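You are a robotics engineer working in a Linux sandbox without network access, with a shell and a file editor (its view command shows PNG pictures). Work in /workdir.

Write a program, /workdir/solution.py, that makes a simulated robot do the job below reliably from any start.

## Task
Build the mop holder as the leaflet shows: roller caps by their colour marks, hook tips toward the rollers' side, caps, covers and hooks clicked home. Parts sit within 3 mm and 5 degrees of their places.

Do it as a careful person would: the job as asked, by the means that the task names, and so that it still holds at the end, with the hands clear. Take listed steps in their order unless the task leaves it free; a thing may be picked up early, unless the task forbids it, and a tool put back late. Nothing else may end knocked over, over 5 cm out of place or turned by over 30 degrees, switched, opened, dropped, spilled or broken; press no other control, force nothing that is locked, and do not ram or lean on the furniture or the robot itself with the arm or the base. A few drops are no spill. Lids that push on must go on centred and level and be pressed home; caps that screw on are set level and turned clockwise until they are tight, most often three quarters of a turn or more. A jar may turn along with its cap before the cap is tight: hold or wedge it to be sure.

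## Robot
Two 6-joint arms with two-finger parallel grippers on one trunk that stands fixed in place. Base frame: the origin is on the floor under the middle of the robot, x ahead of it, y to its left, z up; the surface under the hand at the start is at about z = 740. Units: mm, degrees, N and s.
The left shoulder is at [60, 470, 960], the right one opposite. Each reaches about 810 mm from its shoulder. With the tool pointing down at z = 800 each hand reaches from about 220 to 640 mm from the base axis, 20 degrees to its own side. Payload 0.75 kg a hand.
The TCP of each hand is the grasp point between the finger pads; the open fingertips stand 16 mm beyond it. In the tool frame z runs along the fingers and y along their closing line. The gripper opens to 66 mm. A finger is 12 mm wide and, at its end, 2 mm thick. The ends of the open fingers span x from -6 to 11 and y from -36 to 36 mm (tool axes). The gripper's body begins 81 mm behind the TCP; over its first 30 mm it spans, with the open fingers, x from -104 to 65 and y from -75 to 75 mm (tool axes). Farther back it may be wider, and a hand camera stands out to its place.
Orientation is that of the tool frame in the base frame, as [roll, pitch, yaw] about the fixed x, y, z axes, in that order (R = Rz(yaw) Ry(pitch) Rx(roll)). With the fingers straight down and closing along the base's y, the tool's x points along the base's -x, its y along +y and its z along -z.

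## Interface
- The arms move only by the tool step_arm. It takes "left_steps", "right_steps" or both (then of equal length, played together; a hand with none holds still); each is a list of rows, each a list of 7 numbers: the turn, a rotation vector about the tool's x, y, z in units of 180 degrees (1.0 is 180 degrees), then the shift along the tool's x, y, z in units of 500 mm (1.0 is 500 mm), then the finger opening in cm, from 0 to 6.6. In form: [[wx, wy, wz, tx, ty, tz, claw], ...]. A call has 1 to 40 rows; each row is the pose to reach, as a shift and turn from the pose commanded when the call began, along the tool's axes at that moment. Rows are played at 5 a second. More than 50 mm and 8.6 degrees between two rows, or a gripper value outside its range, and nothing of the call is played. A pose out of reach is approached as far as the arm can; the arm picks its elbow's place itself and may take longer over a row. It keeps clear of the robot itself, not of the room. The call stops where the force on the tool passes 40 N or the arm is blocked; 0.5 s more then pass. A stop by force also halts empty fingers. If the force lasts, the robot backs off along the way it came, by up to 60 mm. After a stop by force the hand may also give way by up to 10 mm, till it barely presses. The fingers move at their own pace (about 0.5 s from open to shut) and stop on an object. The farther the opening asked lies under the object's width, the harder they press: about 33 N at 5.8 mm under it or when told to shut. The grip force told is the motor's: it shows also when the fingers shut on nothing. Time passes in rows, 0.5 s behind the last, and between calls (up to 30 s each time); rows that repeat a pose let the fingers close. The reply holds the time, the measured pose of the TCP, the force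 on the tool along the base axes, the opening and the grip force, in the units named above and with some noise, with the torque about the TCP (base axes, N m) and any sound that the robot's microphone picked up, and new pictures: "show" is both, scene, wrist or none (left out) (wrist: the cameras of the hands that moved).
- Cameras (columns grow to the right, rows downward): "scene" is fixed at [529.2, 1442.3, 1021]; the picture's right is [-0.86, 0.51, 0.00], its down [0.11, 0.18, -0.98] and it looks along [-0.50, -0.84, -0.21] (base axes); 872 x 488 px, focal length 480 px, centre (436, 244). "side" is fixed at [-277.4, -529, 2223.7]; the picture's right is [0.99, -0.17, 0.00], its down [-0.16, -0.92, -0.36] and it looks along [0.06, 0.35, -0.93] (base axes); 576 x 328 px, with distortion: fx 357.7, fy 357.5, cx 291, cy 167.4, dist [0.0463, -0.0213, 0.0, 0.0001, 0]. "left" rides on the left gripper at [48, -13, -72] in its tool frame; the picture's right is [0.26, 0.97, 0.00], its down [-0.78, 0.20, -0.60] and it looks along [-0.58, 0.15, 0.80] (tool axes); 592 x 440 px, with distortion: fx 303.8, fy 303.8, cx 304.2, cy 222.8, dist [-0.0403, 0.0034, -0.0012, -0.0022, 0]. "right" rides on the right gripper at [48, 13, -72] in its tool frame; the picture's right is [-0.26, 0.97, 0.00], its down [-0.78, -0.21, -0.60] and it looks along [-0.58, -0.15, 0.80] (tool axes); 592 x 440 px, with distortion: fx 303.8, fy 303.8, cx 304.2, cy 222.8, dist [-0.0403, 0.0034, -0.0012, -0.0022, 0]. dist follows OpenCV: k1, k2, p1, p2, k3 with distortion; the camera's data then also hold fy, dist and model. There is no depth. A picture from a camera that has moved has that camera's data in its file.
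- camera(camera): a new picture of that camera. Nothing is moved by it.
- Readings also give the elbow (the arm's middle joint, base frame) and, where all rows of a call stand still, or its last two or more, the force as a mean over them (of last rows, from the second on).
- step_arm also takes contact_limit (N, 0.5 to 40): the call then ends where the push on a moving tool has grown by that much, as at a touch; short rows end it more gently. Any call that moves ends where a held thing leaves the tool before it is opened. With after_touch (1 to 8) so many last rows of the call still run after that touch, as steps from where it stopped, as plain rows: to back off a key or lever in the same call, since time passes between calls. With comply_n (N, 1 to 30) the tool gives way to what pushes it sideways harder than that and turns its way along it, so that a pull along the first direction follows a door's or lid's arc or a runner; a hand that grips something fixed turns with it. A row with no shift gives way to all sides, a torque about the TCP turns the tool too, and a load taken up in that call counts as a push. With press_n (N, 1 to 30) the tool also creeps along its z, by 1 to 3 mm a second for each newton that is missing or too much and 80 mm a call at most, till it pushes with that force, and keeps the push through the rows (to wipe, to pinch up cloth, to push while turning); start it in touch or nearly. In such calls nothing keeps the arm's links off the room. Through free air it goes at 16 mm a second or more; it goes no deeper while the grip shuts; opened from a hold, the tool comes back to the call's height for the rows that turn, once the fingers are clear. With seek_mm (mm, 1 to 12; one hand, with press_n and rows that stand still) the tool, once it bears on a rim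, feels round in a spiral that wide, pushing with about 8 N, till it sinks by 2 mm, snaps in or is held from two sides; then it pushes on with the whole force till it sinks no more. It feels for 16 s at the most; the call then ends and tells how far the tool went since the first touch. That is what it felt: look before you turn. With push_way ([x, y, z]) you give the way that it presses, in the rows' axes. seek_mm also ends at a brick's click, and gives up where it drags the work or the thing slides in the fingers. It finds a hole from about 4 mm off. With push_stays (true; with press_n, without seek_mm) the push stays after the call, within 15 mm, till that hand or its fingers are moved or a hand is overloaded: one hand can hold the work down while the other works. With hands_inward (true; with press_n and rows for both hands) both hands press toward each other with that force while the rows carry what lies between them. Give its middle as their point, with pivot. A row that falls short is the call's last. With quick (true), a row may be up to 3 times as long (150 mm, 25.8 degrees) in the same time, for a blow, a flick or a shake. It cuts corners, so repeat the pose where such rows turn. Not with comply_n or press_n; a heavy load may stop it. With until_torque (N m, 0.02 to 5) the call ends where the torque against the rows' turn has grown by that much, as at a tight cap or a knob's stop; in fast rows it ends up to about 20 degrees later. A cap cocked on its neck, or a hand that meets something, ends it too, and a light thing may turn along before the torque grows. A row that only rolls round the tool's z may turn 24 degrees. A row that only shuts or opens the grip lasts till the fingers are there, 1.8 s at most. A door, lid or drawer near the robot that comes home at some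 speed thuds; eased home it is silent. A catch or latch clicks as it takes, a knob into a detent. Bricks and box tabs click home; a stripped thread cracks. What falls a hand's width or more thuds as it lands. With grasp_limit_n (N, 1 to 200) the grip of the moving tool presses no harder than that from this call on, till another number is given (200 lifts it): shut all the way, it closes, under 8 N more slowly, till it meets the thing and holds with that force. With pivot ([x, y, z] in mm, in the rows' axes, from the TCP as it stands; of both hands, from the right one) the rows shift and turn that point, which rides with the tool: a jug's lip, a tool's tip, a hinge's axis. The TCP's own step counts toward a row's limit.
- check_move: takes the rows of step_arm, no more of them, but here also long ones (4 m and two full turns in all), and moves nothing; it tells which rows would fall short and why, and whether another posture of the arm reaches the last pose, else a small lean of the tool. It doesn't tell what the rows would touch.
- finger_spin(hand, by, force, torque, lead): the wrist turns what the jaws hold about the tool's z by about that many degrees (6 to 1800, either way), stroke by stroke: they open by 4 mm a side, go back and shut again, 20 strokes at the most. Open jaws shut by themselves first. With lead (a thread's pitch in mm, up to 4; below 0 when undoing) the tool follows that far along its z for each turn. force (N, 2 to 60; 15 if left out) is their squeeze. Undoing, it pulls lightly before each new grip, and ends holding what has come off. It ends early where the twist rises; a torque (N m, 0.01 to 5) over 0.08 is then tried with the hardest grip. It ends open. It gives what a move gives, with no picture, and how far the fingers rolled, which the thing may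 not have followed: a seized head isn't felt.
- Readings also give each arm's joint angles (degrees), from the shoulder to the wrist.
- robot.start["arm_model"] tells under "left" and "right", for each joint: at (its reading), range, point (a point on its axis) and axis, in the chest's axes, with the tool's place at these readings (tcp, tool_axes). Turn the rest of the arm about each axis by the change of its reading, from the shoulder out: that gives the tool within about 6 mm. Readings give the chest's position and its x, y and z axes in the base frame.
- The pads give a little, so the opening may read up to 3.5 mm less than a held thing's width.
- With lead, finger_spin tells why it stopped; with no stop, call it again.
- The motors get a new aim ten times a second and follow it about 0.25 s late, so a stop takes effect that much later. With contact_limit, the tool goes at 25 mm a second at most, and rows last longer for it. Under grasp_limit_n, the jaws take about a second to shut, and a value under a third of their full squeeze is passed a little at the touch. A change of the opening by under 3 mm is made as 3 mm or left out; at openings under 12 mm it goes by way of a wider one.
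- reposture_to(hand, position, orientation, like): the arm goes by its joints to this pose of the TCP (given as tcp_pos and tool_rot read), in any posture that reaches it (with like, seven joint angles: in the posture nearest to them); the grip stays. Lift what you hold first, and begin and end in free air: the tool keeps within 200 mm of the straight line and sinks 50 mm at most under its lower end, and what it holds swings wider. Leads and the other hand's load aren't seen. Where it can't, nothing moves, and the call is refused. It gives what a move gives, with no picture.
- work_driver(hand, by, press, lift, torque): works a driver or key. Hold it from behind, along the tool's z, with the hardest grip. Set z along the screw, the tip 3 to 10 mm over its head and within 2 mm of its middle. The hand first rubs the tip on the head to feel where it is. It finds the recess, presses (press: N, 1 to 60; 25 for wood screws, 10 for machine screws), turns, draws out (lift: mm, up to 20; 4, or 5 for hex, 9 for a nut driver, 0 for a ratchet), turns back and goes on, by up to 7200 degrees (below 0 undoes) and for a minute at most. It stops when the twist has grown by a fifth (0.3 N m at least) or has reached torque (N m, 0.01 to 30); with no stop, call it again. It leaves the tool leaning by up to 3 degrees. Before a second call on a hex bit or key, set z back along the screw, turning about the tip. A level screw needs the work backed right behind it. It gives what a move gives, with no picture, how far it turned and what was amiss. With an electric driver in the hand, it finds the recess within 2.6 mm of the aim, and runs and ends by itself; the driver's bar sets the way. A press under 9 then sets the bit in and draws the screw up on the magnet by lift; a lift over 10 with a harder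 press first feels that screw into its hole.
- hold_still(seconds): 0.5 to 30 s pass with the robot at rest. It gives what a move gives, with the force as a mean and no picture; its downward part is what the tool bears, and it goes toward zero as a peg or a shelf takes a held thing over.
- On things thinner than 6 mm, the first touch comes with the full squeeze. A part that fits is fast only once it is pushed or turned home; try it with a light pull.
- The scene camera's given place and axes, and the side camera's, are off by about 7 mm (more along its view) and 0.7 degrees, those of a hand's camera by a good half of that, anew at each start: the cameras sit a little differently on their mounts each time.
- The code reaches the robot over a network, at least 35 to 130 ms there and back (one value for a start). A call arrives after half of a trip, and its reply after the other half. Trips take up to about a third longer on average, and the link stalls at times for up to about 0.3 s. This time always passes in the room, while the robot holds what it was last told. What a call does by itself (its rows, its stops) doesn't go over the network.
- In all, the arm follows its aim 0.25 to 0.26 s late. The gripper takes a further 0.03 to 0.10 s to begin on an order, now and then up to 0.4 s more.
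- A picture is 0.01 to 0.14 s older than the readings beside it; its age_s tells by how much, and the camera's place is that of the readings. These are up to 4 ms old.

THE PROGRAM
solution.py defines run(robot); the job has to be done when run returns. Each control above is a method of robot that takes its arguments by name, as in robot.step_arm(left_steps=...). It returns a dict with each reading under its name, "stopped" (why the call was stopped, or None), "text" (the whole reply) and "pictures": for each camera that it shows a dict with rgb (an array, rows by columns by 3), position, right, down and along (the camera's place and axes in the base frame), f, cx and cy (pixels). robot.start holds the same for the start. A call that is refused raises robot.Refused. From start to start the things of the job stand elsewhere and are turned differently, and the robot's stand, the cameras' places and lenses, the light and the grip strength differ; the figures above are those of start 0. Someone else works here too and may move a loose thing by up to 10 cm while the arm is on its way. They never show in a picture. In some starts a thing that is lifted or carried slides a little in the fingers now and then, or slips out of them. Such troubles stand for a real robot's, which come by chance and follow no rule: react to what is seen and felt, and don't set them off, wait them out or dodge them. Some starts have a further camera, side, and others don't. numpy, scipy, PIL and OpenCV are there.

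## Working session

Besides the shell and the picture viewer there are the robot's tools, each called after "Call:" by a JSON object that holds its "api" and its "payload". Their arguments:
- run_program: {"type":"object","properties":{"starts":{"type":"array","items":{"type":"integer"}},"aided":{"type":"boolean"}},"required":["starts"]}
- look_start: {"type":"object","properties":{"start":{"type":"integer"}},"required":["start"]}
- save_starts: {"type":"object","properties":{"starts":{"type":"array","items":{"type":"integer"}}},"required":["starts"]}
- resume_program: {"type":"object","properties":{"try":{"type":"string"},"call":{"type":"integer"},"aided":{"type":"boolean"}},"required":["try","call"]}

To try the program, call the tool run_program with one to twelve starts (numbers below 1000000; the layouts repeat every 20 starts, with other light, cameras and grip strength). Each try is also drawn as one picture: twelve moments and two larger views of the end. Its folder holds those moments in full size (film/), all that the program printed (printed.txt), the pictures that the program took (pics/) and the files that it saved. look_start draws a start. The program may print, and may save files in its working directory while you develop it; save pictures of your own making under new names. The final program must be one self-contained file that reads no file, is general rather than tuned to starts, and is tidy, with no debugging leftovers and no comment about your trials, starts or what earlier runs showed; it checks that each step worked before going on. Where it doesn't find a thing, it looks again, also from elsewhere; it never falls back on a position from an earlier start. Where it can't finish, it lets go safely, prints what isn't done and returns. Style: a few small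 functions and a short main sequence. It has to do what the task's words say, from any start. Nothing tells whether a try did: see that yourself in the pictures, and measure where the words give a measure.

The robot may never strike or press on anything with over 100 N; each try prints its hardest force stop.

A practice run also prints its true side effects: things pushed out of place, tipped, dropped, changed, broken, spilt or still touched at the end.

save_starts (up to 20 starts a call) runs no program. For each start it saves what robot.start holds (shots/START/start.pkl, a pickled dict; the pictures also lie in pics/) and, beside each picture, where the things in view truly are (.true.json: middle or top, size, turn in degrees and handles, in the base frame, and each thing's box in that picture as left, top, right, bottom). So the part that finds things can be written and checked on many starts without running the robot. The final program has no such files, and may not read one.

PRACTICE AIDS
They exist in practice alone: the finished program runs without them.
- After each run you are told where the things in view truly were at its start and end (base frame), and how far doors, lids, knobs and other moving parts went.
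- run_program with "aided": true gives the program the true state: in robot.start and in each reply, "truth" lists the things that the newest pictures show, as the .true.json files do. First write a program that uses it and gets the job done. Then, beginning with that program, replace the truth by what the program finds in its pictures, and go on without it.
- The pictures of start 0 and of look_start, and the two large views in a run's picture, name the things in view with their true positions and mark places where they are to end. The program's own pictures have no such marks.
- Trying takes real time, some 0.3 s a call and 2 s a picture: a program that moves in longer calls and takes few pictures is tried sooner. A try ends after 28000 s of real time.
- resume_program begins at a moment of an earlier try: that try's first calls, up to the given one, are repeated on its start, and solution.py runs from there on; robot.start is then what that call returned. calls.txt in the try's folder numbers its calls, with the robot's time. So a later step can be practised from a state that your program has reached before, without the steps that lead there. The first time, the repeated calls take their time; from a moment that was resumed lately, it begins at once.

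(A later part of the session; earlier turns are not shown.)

View /workdir/v/a.png

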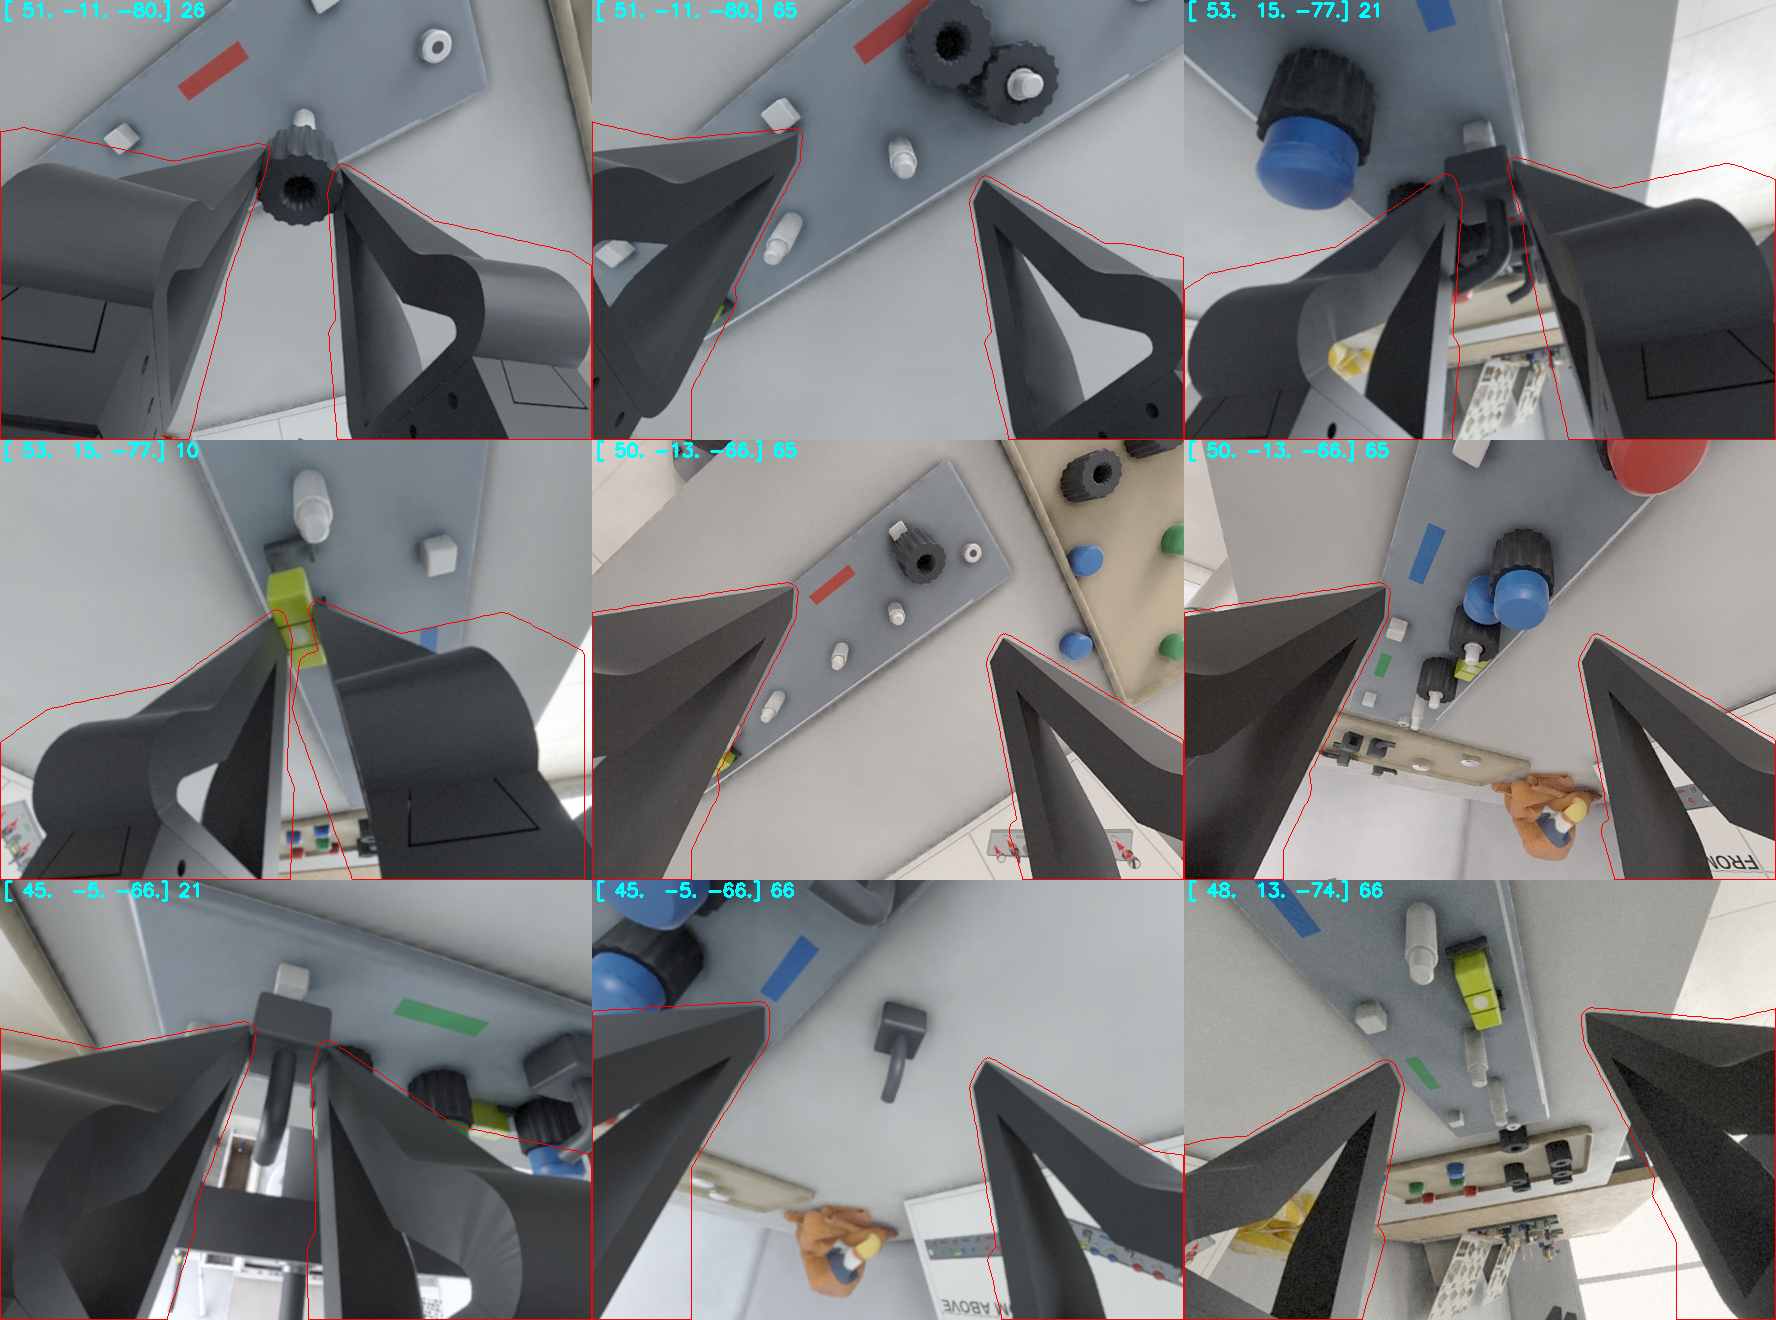

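```bash
cd /workdir && wc -l core.py find.py job.py build.py && cat build.py && cat core.py
```

```text
  646 core.py
  126 find.py
  613 job.py
    8 build.py
 1393 total
import sys,re
final=len(sys.argv)>1
out=[]
for f in ('core.py','find.py','job.py'):
    L=[l for l in open(f).read().split('\n') if not l.endswith('#X') and not (final and l.endswith('#D'))]
    out.append('\n'.join(L).strip('\n'))
open('solution.py','w').write('\n\n\n'.join(out)+'\n')
compile(open('solution.py').read(),'solution.py','exec')
from functools import lru_cache
from itertools import combinations, cycle, product

import cv2
import numpy as np
from numpy.linalg import inv, norm
from scipy.spatial.transform import Rotation
import sys; sys.path.insert(0, '/workdir'); from dbg import *  #D

# ---------------------------------------------------------------- geometry

TABLE, TRAY_FLOOR, PLATE_TOP = 740.0, 744.0, 752.0


def frame(rot=np.eye(3), pos=(0, 0, 0)):
    m = np.eye(4)
    m[:3, :3], m[:3, 3] = rot, pos
    return m


def shift(x, y, z):
    return frame(pos=(x, y, z))


def turn(axis, degrees):
    c, s = np.cos(np.radians(degrees)), np.sin(np.radians(degrees))
    i, j = (axis + 1) % 3, (axis + 2) % 3
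    m = np.eye(4)
    m[i, i], m[i, j], m[j, i], m[j, j] = c, -s, s, c
    return m


def flat(x, y, z, yaw=0.0):
    return shift(x, y, z) @ turn(2, yaw)


def yaw_of(m):
    return np.degrees(np.arctan2(m[1, 0], m[0, 0]))


def wrap(degrees):
    return (degrees + 180) % 360 - 180


def twist(x):
    """The frame for a shift (mm) and a rotation vector (degrees)."""
    return frame(cv2.Rodrigues(np.radians(x[3:]))[0], x[:3])


def untwist(m):
    return np.r_[m[:3, 3], Rotation.from_matrix(m[:3, :3]).as_rotvec(degrees=True)]


def apply(m, points):
    return np.asarray(points, float) @ m[:3, :3].T + m[:3, 3]


def spread(*sigmas):
    return np.diag(np.square(sigmas, dtype=float))


def axes_cov(pose, *sigmas):
    """Errors given along and about the outer axes, as a covariance in the pose's own."""
    axes = np.kron(np.eye(2), pose[:3, :3])
    return axes.T @ spread(*sigmas) @ axes


# ---------------------------------------------------------------- shapes
# A shape is a list of convex solids, each a look and its corner points.

BRIGHT, DARK = (.33, .34, .33), (-.33, -.34, -.33)
LOOKS = dict(white=[BRIGHT] * 2, black=[DARK] * 2, chrome=[BRIGHT, DARK], slate=[(-1.1, -.1, .85), (-.2, -.2, -.2)],
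             red=[(1, -.5, -.5)] * 2, green=[(-1, 1, -.15)] * 2, blue=[(-.8, -.2, 1)] * 2, lime=[(.4, .6, -1)] * 2)
TOPS = dict(dome=LOOKS['white'], lid=LOOKS['slate'])  # these also show against the solid that they top


def lathe(u, v, *rings):
    a = np.linspace(0, 2 * np.pi, 28, endpoint=False)
    return np.vstack([np.c_[u + r * np.cos(a), v + r * np.sin(a), np.full(len(a), z)] for r, z in rings])


def block(u, v, *layers):
    return np.array([(u + i * a / 2, v + j * b / 2, z) for a, b, z in layers for i in (-1, 1) for j in (-1, 1)])


def moved(m, shape):
    return [(look, apply(m, points)) for look, points in shape]


AXLES = [(u, 12) for u in (-140, -90, -25, 25, 90, 140)]
STUDS = [(u, -28) for u in (-172.5, -57.5, 57.5, 172.5)]
BOSSES = [(-205, 12), (205, 12)]
CRADLE = (57.5, 24)
MARKS = dict(red=(-115, -28), blue=(0, -28), green=(115, -28))
PLATE = ([(colour, block(*at, (36, 8, .1))) for colour, at in MARKS.items()]
         + [('white', block(0, 41.15, (390, 2, .1)))]
         + [('white', lathe(*at, (5.05, 0), (5.05, 23.9), (4.6, 24.4))) for at in AXLES]
         + [('white', lathe(*at, (3.55, 24.4), (3.55, 32.3), (2.85, 33))) for at in AXLES]
         + [('white', block(*at, (9.7, 9.7, 0), (9.7, 9.7, 9.5), (8.7, 8.7, 10))) for at in STUDS]
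         + [('white', lathe(*at, (6, 0), (6, 7), (5.5, 7.5))) for at in BOSSES]
         + [('black', block(CRADLE[0] + u, CRADLE[1] + v, (a, b, 0), (a, b, 4))) for s in (-1, 1)
            for u, v, a, b in ((17.6 * s, 0, 2, 17.2), (14 * s, 7.6, 9, 2), (14 * s, -7.6, 9, 2))])


def stem():
    """The hook's bent stem, as short tubes between rings."""
    bends = [shift(0, 4.2, 30.5) @ turn(0, -angle) @ shift(0, -7.1, 0) for angle in (0, 36, 71.5)]
    rings = [apply(m, lathe(0, 0, (3.05, 0))) for m in [shift(0, -2.9, 14), *bends, bends[-1] @ shift(0, 0, 10.8)]]
    return [('slate', np.vstack(pair)) for pair in zip(rings, rings[1:])]


SHAPES = dict(
    roller=[('slate', lathe(0, 0, (13.87, 0), (13.87, 23.7)))],
    level=[('lime', block(0, 0, (31.6, 11.7, 0), (31.6, 11.7, 14.3)))],
    hook=[('slate', block(0, 0, (20, 20, 0), (20.9, 20.9, .8), (20.9, 20.9, 14.3), (20, 20, 15.1)))] + stem(),
    cover=[('chrome', lathe(0, 0, (14.05, 10.9), (9.8, 13.8), (4.2, 16)))],
    **{colour: [(colour, lathe(0, 0, (10.4, 0), (10.85, 1), (10.85, 13.2), (9.6, 15.2)))] for colour in MARKS})
HULLS = dict(SHAPES, stray=[(None, lathe(0, 0, (12, 0), (12, 28)))],
             hook=SHAPES['hook'][:1] + [('lid', block(0, 0, (20.9, 20.9, 14.3), (20, 20, 15.1)))] + stem(),
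             cover=[('white', lathe(0, 0, (14, 0), (14, 10.9))), ('dome', SHAPES['cover'][0][1])])
WIDTHS = dict(roller=27.8, level=11.8, hook=21, cover=28, red=21.7, blue=21.7, green=21.7)
MIDDLES = dict(roller=12.5, level=9, hook=8, cover=7, red=8, blue=8, green=8)

PAD_X, TIP_Z = 3.7, 17.0
TIP = np.array([PAD_X, 0, TIP_Z])
FINGER = np.array([(8.7, .1, 17.1), (-1.3, .1, 17.1), (8.7, 1.9, 17.1), (-1.3, 1.9, 17.1),
                   (20, 4.4, -30), (-17.5, 4.4, -30), (18.3, 21.7, -30), (-17.5, 21.7, -30)])
KNUCKLE = np.array([(x, y, z) for x, z in ((19, -30), (29, -42), (32, -55), (-20, -30), (-20, -60)) for y in (3, 30)])


def fingers(opening, solid=FINGER):
    return [('black', (solid + [0, opening / 2, 0]) * [1, side, 1]) for side in (-1, 1)]


class Part:
    def __init__(self, kind, pose):
        self.kind, self.pose, self.sure = kind, pose, True
        self.fit, self.fill = Fit(pose), 0  #D

    def middle(self):
        return apply(self.pose, (0, 0, 8))

    def points(self):
        return apply(self.pose, np.vstack([points for _, points in HULLS[self.kind]]))


class Dropped(Exception):
    """A part has left the fingers."""


class Stuck(Exception):
    """The job can't go on."""


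# ---------------------------------------------------------------- pictures

def colours(tint):
    """Masks for the colours, from the logarithms of red and of blue over green."""
    red, blue = tint[..., 0], tint[..., 1]
    return dict(red=(red > .45) & (blue > -red / 2), green=(red < -.3) & (blue < -.1), blue=blue - red > .55,
                lime=(blue < -.55) & (abs(red + .08) < .12), khaki=(abs(blue + .26) < .15) & (abs(red - .09) < .1))


class View:
    """One picture of a hand's camera."""

    def __init__(self, picture):
        self.rgb = picture['rgb']
        self.smooth = cv2.GaussianBlur(self.rgb.astype(np.float32), (0, 0), .7)
        self.tint = np.log((self.smooth[..., ::2] + 8) / (self.smooth[..., 1:2] + 8))
        self.f, self.centre = picture['f'], np.array([picture['cx'], picture['cy']])
        self.dist = np.array(picture.get('dist', np.zeros(5)))
        self.size = np.array(self.rgb.shape[1::-1])
        self.hidden = np.zeros(self.rgb.shape[:2], bool)

    def camera(self):
        return self.arm.pose(self.q) @ self.arm.mount

    def ground(self, uv, z):
        """The points at height z that these pixels show."""
        camera = self.camera()
        rays = self.ray(uv) @ camera[:3, :3].T
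        return camera[:3, 3] + rays * (z - camera[2, 3]) / np.minimum(rays[..., 2:], -.05)

    def patches(self, mask, z):
        """The patches of a mask as rectangles on a level plane: middle, length, width and heading."""
        for contour in cv2.findContours(mask.astype(np.uint8), cv2.RETR_EXTERNAL, cv2.CHAIN_APPROX_SIMPLE)[0]:
            if cv2.contourArea(contour) > 20:
                middle, (a, b), angle = cv2.minAreaRect(self.ground(contour[:, 0], z)[:, :2].astype(np.float32))
                yield np.array(middle), max(a, b), min(a, b), angle + 90 * (a < b)

    def pixels(self, n):
        x, y = n[..., 0], n[..., 1]
        k1, k2, p1, p2 = self.dist[:4]
        r = x * x + y * y
        k = 1 + k1 * r + k2 * r * r
        return np.stack([x * k + 2 * p1 * x * y + p2 * (r + 2 * x * x),
                         y * k + p1 * (r + 2 * y * y) + 2 * p2 * x * y], -1) * self.f + self.centre

    def project(self, points):
        return self.pixels(np.clip(points[..., :2] / np.maximum(points[..., 2:], 1), -2.5, 2.5))

    def ray(self, uv):
        n = aim = (np.asarray(uv, float) - self.centre) / self.f
        for _ in range(5):
            n = n + aim - (self.pixels(n) - self.centre) / self.f
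        return np.concatenate([n, np.ones_like(n[..., :1])], -1)

    def cover(self, pose, shape, margin=0):
        """The pixels that a shape takes up, given its pose in the camera's frame."""
        mask = np.zeros(self.hidden.shape, np.uint8)
        for _, points in shape:
            rim = self.rim(pose, points, 8)
            if rim is not None and len(rim[0]) > 2:
                polygon = [np.round(rim[1]).astype(np.int32)]
                cv2.fillPoly(mask, polygon, 1)
                if margin:
                    cv2.polylines(mask, polygon, True, 1, 2 * margin)
        return mask > 0

    def rim(self, pose, points, step):
        """Samples of a convex solid's outline: its points, their pixels and outward normals."""
        seen = apply(pose, points)
        if seen[:, 2].min() < 3:
            return None
        n = seen[:, :2] / seen[:, 2:]
        if (n.min(0) > (1.15, .85)).any() or (n.max(0) < (-1.15, -.85)).any():
            return None
        a = cv2.convexHull(n.astype(np.float32), returnPoints=False)[:, 0]
        b = np.roll(a, -1)
        edge = n[b] - n[a]
        length = norm(edge, axis=1) + 1e-9
        ends = np.r_[0, np.cumsum(length)]
        s = np.arange(step / 2, ends[-1] * self.f, step) / self.f
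        k = np.searchsorted(ends, s) - 1
        t = ((s - ends[k]) / length[k])[:, None]
        a, b = a[k], b[k]
        w = t / seen[b, 2:] / (t / seen[b, 2:] + (1 - t) / seen[a, 2:])
        return (points[a] * (1 - w) + points[b] * w, self.pixels(np.clip(n[a] + edge[k] * t, -1.3, 1.3)),
                edge[k, ::-1] * [1, -1] / length[k, None])

    def outline(self, pose, shape, hidden, step=4):
        """The outline samples of a shape that can be seen, with the colour weights of their edges."""
        rims = [(look, rim) for look, points in shape
                if (rim := self.rim(pose, points, step)) is not None and len(rim[0]) > 2]
        out = [(np.zeros((0, 3)), np.zeros((0, 2)), np.zeros((0, 2)), np.zeros((0, 2, 3)))]
        owners = np.zeros(hidden.shape, np.uint8)
        polygons = [[np.round(rim[1]).astype(np.int32)] for _, rim in rims]
        first, last = owners, owners.copy()
        for k in range(len(rims)):
            cv2.fillPoly(last, polygons[k], k + 1)
            cv2.fillPoly(first, polygons[-1 - k], len(rims) - k)
        for k, (look, (points, uv, normal)) in enumerate(rims):
            if look is None:
                continue
            ok = (uv > 3).all(1) & (uv < self.size - 4).all(1)
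            for reach in (0, 2):
                x, y = np.clip(np.round(uv + reach * normal).astype(int), 0, self.size - 1).T
                ok &= ~hidden[y, x] & (last[y, x] <= k + 1) & (np.isin(first[y, x], (0, k + 1)) | (look in TOPS))
            out.append((points[ok], uv[ok], normal[ok], np.tile({**LOOKS, **TOPS}[look], (ok.sum(), 1, 1))))
        return [np.concatenate(column) for column in zip(*out)]

    def edges(self, uv, normal, weights, reach):
        """For each sample, how far outward the best edge lies and how strong it is."""
        s = np.arange(-reach - 1, reach + 1.01, .5)
        at = (uv[:, None] + normal[:, None] * s[None, :, None]).astype(np.float32)
        line = cv2.remap(self.smooth, at[..., 0], at[..., 1], cv2.INTER_LINEAR, borderMode=cv2.BORDER_REPLICATE)
        fall, s = np.einsum('ijk,ilk->ijl', line[:, :-2] - line[:, 2:], weights).max(2), s[1:-1]
        k = np.argmax((fall * np.exp(-.5 * (s / reach) ** 2))[:, 1:-1], 1) + 1
        a, b, c = (fall[np.arange(len(k)), k + i] for i in (-1, 0, 1))
        return s[k] + .5 * np.clip(.5 * (a - c) / np.minimum(a - 2 * b + c, -1e-3), -1, 1), b

    def fit(self, pose, shape, cov, reaches=(12, 8, 5, 3, 2), hidden=None, step=4):
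        """Draws a shape's outline onto the picture's edges, from a pose known as well as cov says."""
        hidden = self.hidden if hidden is None else hidden
        fit, prior = Fit(pose), inv(cov)
        for reach in reaches:
            points, uv, normal, weights = self.outline(fit.pose, shape, hidden, step)
            if len(uv) < 8:
                return Fit(pose)
            gap, strength = self.edges(uv, normal, weights, reach)
            seen = apply(fit.pose, points)
            slope = np.c_[normal, -(normal * seen[:, :2]).sum(1) / seen[:, 2]] * self.f / seen[:, 2:]
            slope = slope @ fit.pose[:3, :3]
            jac = np.c_[slope, np.radians(np.cross(points, slope))]
            so_far, x = untwist(inv(pose) @ fit.pose), np.zeros(6)
            for width in reach * np.array([1, .7, .5, .35, .3, .3]):
                trust = np.clip(strength / 5, 0, 1) ** 2 / (1 + ((gap - jac @ x) / width) ** 2) ** 2
                fit.info = jac.T @ (jac * trust[:, None])
                x = np.linalg.solve(fit.info + prior, jac.T @ (trust * gap) - prior @ so_far)
            fit.pose = fit.pose @ twist(x)
            good = (strength > 2.5) & (abs(gap - jac @ x) < np.hypot(1.1, .55 * self.f / seen[:, 2]))
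            fit.hits, fit.share = good.sum(), good.mean()
            fit.dbg = (uv, normal, gap - jac @ x, strength, good)  #D
        return fit


class Fit:
    """A fitted pose, the information on it, and the number and share of outline samples that met an edge."""

    def __init__(self, pose):
        self.pose, self.info, self.hits, self.share = pose, np.zeros((6, 6)), 0, 0.0

    def merit(self):
        return self.hits * self.share


# ---------------------------------------------------------------- kinematics

SHOULDERS = dict(left=np.array([60, 470, 960.]), right=np.array([60, -470, 960.]))
JOINT_AXES = (2, 1, 1, 2, 1, 2)
LINKS = [shift(0, 0, 0), shift(59.5, 0, 300), shift(0, 0, 200), shift(0, 0, 100), shift(0, 0, 199.8), shift(0, 0, 0)]
STIFFNESS = np.array([3.6, 3.6, 3.6, 2.3, 2.3, 1])
SLACK = np.array([.12, .15, .3, .2, .2, .15])
LOWEST, HIGHEST = np.array([-120, -60, 30, -120, 15, -170]), np.array([120, 67, 165, 120, 120, 170])


def forward(side, q):
    m = shift(*SHOULDERS[side])
    for axis, angle, link in zip(JOINT_AXES, q, LINKS):
        m = m @ turn(axis, angle) @ link
    return m


def inverse(side, m):
    wrist = m[:3, 3] - 199.8 * m[:3, 2] - SHOULDERS[side]
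    upper, crank = np.hypot(59.5, 300), np.arctan2(59.5, 300)
    bend = np.arccos(np.clip((wrist @ wrist - upper ** 2 - 300 ** 2) / (600 * upper), -1, 1))
    lift = np.arctan2(norm(wrist[:2]), wrist[2]) - np.arctan2(300 * np.sin(bend), upper + 300 * np.cos(bend))
< truncated lines 344-379 >
...r a rising and after a falling move."""
    reach = 306 * np.sin(np.radians(q[1] + 11.2)) + 300 * np.sin(np.radians(q[1] + q[2]))
    return (np.array([-.15, reach / 1150, -.15, -.15, -.15, -.2]),
            np.array([.15, .63 + reach / 240, .55, .15, .25, .2]))


def between(a, b, step=20):
    """Poses along the straight way from a to b, without a."""
    way = untwist(inv(a) @ b)
    n = int(max(norm(way[:3]) / step, norm(way[3:]) / 7)) + 1
    return [a @ twist(way * k / n) for k in range(1, n + 1)]


class Arm:
    """One arm, moved in true coordinates: its joint errors, camera mount and friction are allowed for."""

    ERRORS = [1, 1, 1, 2, 2, 2] + [.2, .2, .2, .5, .5, .3] + [.7, .7, .7, .3, .3, .3] + [2]

    def __init__(self, robot, side):
        self.robot, self.side, self.claw, self.clicks = robot, side, 66.0, 0
        self.sign = np.sign(SHOULDERS[side][1])
        self.errors = np.zeros(len(self.ERRORS))
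        self.note(robot.start)
        self.command, self.bias, self.sense, self.load = self.read.copy(), np.zeros(6), np.zeros(6), None
        picture = robot.start['pictures'][side]
        given = frame(np.c_[picture['right'], picture['down'], picture['along']], picture['position'])
        self.mount = twist(untwist(inv(self.read) @ given))
        self.cast = np.median(View(picture).tint, (0, 1))
        self.resync()

    def note(self, reply):
        self.reply, self.width = reply, reply[self.side + '_gripper_width']
        self.clicks += 'snap' in str(reply.get('heard'))
        if reply.get('heard'): say('   heard', reply['heard'])  #D
        rot = Rotation.from_euler('xyz', reply[self.side + '_tool_rot'], degrees=True)
        self.read = frame(rot.as_matrix(), reply[self.side + '_tcp_pos'])
        self.q = inverse(self.side, self.read)

    def joint_errors(self, q, errors):
        return errors[:6] + errors[6:12] * np.sin(np.radians(q - [0, 35, 80, 0, 60, 0]))

    def pose(self, q=None, errors=None):
        """Where the hand truly is at these joint readings."""
        q, errors = self.q if q is None else q, self.errors if errors is None else errors
        return shift(0, 0, errors[18]) @ forward(self.side, q + self.joint_errors(q, errors)) @ twist(errors[12:18])

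    def joints(self, pose):
        """The joint readings at which the hand truly has this pose."""
        true = inverse(self.side, shift(0, 0, -self.errors[18]) @ pose @ inv(twist(self.errors[12:18])))
        return true - self.joint_errors(true - self.errors[:6], self.errors)

    def play(self, commands, claw=None, **options):
        """Sends commanded poses as rows, forty to a call."""
        self.claw = self.claw if claw is None else float(np.clip(claw, 0, 66))
        poses = []
        for command in commands:
            poses += between((poses or [self.command])[-1], command, 46)
        for k in range(0, len(poses), 40):
            steps = [untwist(inv(self.command) @ pose) for pose in poses[k:k + 40]]
            rows = [[*(s[3:] / 180), *(s[:3] / 500), self.claw / 10] for s in steps]
            self.note(self.robot.step_arm(**{self.side + '_steps': rows}, **options))
            self.command = poses[k:k + 40][-1]
            if stopped := self.reply['stopped'] or 'out of reach' in self.reply['text']:
                say('STOPPED', self.side, self.reply['stopped'], tip(self.pose()))  #D
                self.resync()
            if self.load and self.width < WIDTHS[self.load.kind] - 5:
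                self.load = None
                raise Dropped
            if stopped:
                return False
        return True

    def resync(self):
        """Gives the arm an absolute command, so that the steps that follow start from a known one."""
        self.command, self.sense = forward(self.side, self.q - np.mean(dead_band(self.q), 0) - self.bias), np.zeros(6)
        angles = Rotation.from_matrix(self.command[:3, :3]).as_euler('xyz', degrees=True)
        self.note(self.robot.reposture_to(hand=self.side, position=self.command[:3, 3].tolist(),
                                          orientation=angles.tolist(), like=self.reply[self.side + '_joint angles']))

    def room(self, pose):
        """By how many degrees the joints stay within their useful range at this pose."""
        q = self.joints(pose)
        return min((q - LOWEST).min(), (HIGHEST - q).min())

    def follow(self, path, claw=None, **options):
        """Leads the joints along a path of readings, each commanded to the edge of its dead band."""
        commands, last, sense = [], self.q, np.zeros(6)
        lag = self.q - inverse(self.side, self.command) - self.bias
        for q in path:
            rising, falling = dead_band(q)
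            moves = abs(q - last) > .015
            sense = np.where(moves, np.sign(q - last), sense)
            lag = np.where(sense > 0, rising, np.where(sense < 0, falling, lag))
            commands.append(forward(self.side, q - lag - self.bias))
            last = np.where(moves, q, last)
        before, self.sense = self.q, np.where(sense, sense, self.sense)
        if not self.play(commands, claw, **options):
            return False
        went = (sense != 0) & (abs(self.q - before) > .15)
        self.bias = np.clip(self.bias + went * .5 * np.clip(self.q - path[-1], -1, 1), -2, 2)
        return True

    def glide(self, goal, step=20, claw=None):
        """Moves the hand along a straight line."""
        return self.go(between(self.pose(), goal, step), claw)

    def arc(self, a, b):
        """Poses from a to b for long ways: the fingertips go straight, and the hand turns as the joints do."""
        qa, qb = self.joints(a), self.joints(b)
        n = int(max(norm(tip(b) - tip(a)) / 35, norm((qb - qa)[3:] - [0, 0, (qb - qa)[0]]) / 6.5, 1)) + 1
        poses = [self.pose(qa + (qb - qa) * k / n) for k in range(n + 1)]
        return [shift(*tip(a) + (tip(b) - tip(a)) * k / n - tip(pose)) @ pose for k, pose in enumerate(poses)]

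    def go(self, poses, claw=None):
        return self.follow([self.joints(pose) for pose in poses], claw)

    def settle(self, goal, side=.4, height=1.5, angle=.8, point=TIP, tries=8):
        """Corrects the hand till the given point of it and its attitude are within these limits."""
        def miss(q):
            pose = self.pose(q)
            rot = Rotation.from_matrix(goal[:3, :3] @ pose[:3, :3].T).as_rotvec(degrees=True)
            return np.r_[apply(goal, point) - apply(pose, point), rot] / [side, side, height, angle, angle, angle]
        for n in range(tries):
            e = miss(self.q)
            if max(norm(e[:2]), abs(e[2]), norm(e[3:])) < 1:
                self.n = n  #D
                return True
            jac = np.array([(e - miss(self.q + .01 * unit)) / .01 for unit in np.eye(6)]).T
            step = np.linalg.solve(jac.T @ jac + np.diag([3, 3, 1, .1, .1, .1]) * min(1, 4 / norm(e) ** 2), jac.T @ e)
            self.follow([self.q + step / max(1, abs(step).max() / 3)])
        self.n = tries  #D
        return False

    def inch(self, point, step):
        """Moves a point of the hand a short step by shoulder and wrist alone, the other joints resting in their slack."""
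        at = apply(self.pose(), point)
        jac = np.array([apply(self.pose(self.q + .01 * unit), point) - at for unit in np.eye(6)]).T / .01
        turns = np.zeros(6)
        turns[[1, 3, 4]] = np.linalg.solve(jac[:, [1, 3, 4]], step)
        if turns[1] < .05:
            turns[[1, 3, 4]] = 0, *np.linalg.solve(jac[:2, 3:5], step[:2])
        sense, command = np.sign(turns) * (abs(turns) > .05), inverse(self.side, self.command)
        if sense[1]:
            command[1] = max(command[1], (self.q - dead_band(self.q)[0] - self.bias)[1] - .3)
        turns, self.sense = turns * abs(sense) + (sense - self.sense) * SLACK, sense
        self.play([forward(self.side, command + turns)])

    def wiggle(self, degrees):
        """Leads the fingertips once round a small circle with the wrist."""
        middle = inverse(self.side, self.command)
        angles = np.linspace(0, 2.5 * np.pi, 16)
        turns = [(0, 0, 0, np.cos(a) / np.sin(np.radians(middle[4])), np.sin(a), 0) for a in angles] + [np.zeros(6)] * 2
        self.play([forward(self.side, middle + degrees * np.array(t)) for t in turns])

    def push(self, goal, force, rows=4):
        """Commands a pose and, beyond it, the give of each joint under a downward force at the fingertips."""
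        q = self.joints(goal)
        arm = goal[:3, :3] @ TIP
        jac = jacobian(self.side, q)
        torque = -force * (np.degrees(jac[2]) + np.cross(jac[3:].T, arm)[:, 2]) / 1000
        rising, falling = dead_band(q)
        lag = (rising + falling) / 2 + (rising - falling) / 2 * np.clip(torque * 3, -1, 1)
        start, end = inverse(self.side, self.command), q - lag - self.bias + torque / STIFFNESS
        return self.play([forward(self.side, start + (end - start) * min(k / rows, 1)) for k in range(1, rows + 2)])

    def grip(self, opening):
        self.play([self.command] * 2, opening)
        return self.width

    def look(self):
        return self.view(self.robot.camera(camera=self.side)['pictures'][self.side])

    def view(self, picture):
        view = View(picture)
        view.q, view.arm, view.opening = self.q, self, self.width
        view.hidden = view.cover(inv(self.mount), fingers(self.width) + fingers(self.width, KNUCKLE), 4)
        for side in np.s_[:, :100], np.s_[:, -100:]:
            view.hidden[side] = np.maximum.accumulate(view.hidden[side])
        if self.load:
            self.see_load(view)
            view.hidden |= view.cover(inv(self.mount) @ self.load.pose, HULLS[self.load.kind], 4)
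        return view

    def see_load(self, view):
        """Finds how the held part sits in the fingers: near where it was, slid down, or a hook another way round."""
        held, shape = self.load.pose, HULLS[self.load.kind]
        axes = np.kron(np.eye(2), held[:3, :3])  #D
        down = -self.pose()[2, :3] * (1, 0, 1)
        guesses = [shift(*down * mm) @ held for mm in (0, 2.5, 5, 7.5)]
        guesses += [held @ turn(2, angle) for angle in (90, 180, 270) if self.load.kind == 'hook']
        fits = [view.fit(inv(self.mount) @ guess, shape, axes_cov(guess, 1.2, .4, .6, .3, .4, .3), (6, 4, 3, 2), step=3)
                for guess in guesses]
        fit = max(fits, key=lambda fit: fit.share + .15 * (fit is fits[0]))
        say('   in hand', fit.hits, *['%.2f' % f.share for f in fits], axes @ untwist(inv(held) @ self.mount @ fit.pose), 'SLID' if fit is not fits[0] else ''); note(view, fit, held=held, kind=self.load.kind)  #D
        if fit.share > .6:
            self.load.pose = self.mount @ fit.pose

    def sight(self, point, distance, yaw, lean):
        """A pose from which the camera sees a point, leaning as little beyond lean as the reach allows."""
        for lean in range(lean, 60, 5):
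            hand = hand_at((0, 0, 0), yaw, lean)
            hand = shift(*(point - apply(hand @ self.mount, (0, -.22 * distance, distance)))) @ hand
            if self.room(hand) > 4:
                return hand

    def heading(self, point):
        x, y = point[:2] - SHOULDERS[self.side][:2]
        return np.degrees(np.arctan2(y, x))

    def find_mount(self, view):
        """Finds the camera's place on the hand from the outline of the open fingertips."""
        hand = inv(self.mount)
        far = np.ones(view.hidden.shape, np.uint8)
        for tip in view.project(apply(hand, [(PAD_X, y * view.opening / 2, TIP_Z) for y in (-1, 1)])):
            cv2.circle(far, tuple(tip.astype(int)), 120, 0, -1)
        fit = view.fit(hand, fingers(view.opening), spread(5, 5, 5, .15, .15, .15),
                       (36, 36, 28, 20, 14, 9, 6, 4, 3, 2), far > 0, 3)
        say(self.side, 'mount', '%.2f' % fit.share, inv(fit.pose)[:3, 3])  #D
        if fit.share > .75:
            self.mount = inv(fit.pose)
        return fit.share > .75


class Tracker:
    """What is known of the plate's place and, from every sight of it, of both arms' errors."""

    def __init__(self, robot):
        self.arms = [Arm(robot, side) for side in SHOULDERS]
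        self.state = np.zeros(2 * len(Arm.ERRORS) + 3)
        self.cov = spread(*Arm.ERRORS, *Arm.ERRORS, 50, 50, 10)
        self.placed = []

    def plate(self, state=None):
        x, y, yaw = (self.state if state is None else state)[-3:]
        return flat(x, y, PLATE_TOP, yaw)

    def errors_of(self, arm, state):
        return np.split(state[:-3], 2)[self.arms.index(arm)]

    def doubt_plate(self, mm):
        self.cov[-3:, -3:] += spread(mm, mm, mm / 4)

    def fit_plate(self, view, state, cov, reaches):
        def expected(s):
            return inv(view.arm.pose(view.q, self.errors_of(view.arm, s)) @ view.arm.mount) @ self.plate(s)
        pose = expected(state)
        jac = np.array([untwist(inv(pose) @ expected(state + .01 * unit)) / .01 for unit in np.eye(len(state))]).T
        doubt = jac @ cov @ jac.T + spread(.3, .3, .3, .08, .08, .08)
        fit = view.fit(pose, PLATE + self.placed, doubt, reaches)
        gain = cov @ jac.T @ inv(doubt)
        fit.state = state + gain @ untwist(inv(pose) @ fit.pose)
        fit.cov = cov - gain @ (doubt - inv(inv(doubt) + fit.info / 2)) @ gain.T
        return fit

    def see_plate(self, view):
        """Fits the plate where it is thought to be, or else nearby or where its colour marks suggest."""
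        fit = self.fit_plate(view, self.state, self.cov, (8, 5, 3, 2, 2))
        if fit.share < .85:
            cov = self.cov + spread(*np.zeros(len(self.state) - 3), 12, 12, 3)
            other = max((self.fit_plate(view, np.r_[self.state[:-3], place], cov, (24, 16, 10, 6, 4, 3, 2))
                         for place in [self.state[-3:], *plate_guesses(view)]), key=Fit.merit)
            fit = other if other.merit() > 1.2 * fit.merit() else fit
        say('   plate', fit.hits, '%.2f' % fit.share, fit.state[-3:], fit.state[-3:] - self.state[-3:]); note(view, plate=(self.plate(), list(self.placed)))  #D
        note(view, fit)  #D
        if fit.share < .6 or fit.hits < 60:
            return None
        self.state, self.cov = fit.state, (fit.cov + fit.cov.T) / 2
        for arm in self.arms:
            arm.errors = self.errors_of(arm, self.state)
        return view.camera() @ fit.pose


def plate_guesses(view):
    """Places of the plate (x, y, yaw) that agree with two of its colour marks."""
    masks = colours(view.tint - view.arm.cast)
    marks = [(np.array(MARKS[colour]), middle) for colour in MARKS
             for middle, length, width, _ in view.patches(masks[colour] & ~view.hidden, PLATE_TOP)
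             if 24 < length < 48 and 3 < width < 14]
    for (a, p), (b, q) in combinations(marks, 2):
        if .8 * norm(b - a) < norm(q - p) < 1.2 * norm(b - a):
            yaw = np.degrees(np.arctan2(*(q - p)[::-1]))
            yield [*((p + q) / 2 - turn(2, yaw)[:2, :2] @ (a + b) / 2), yaw]
```

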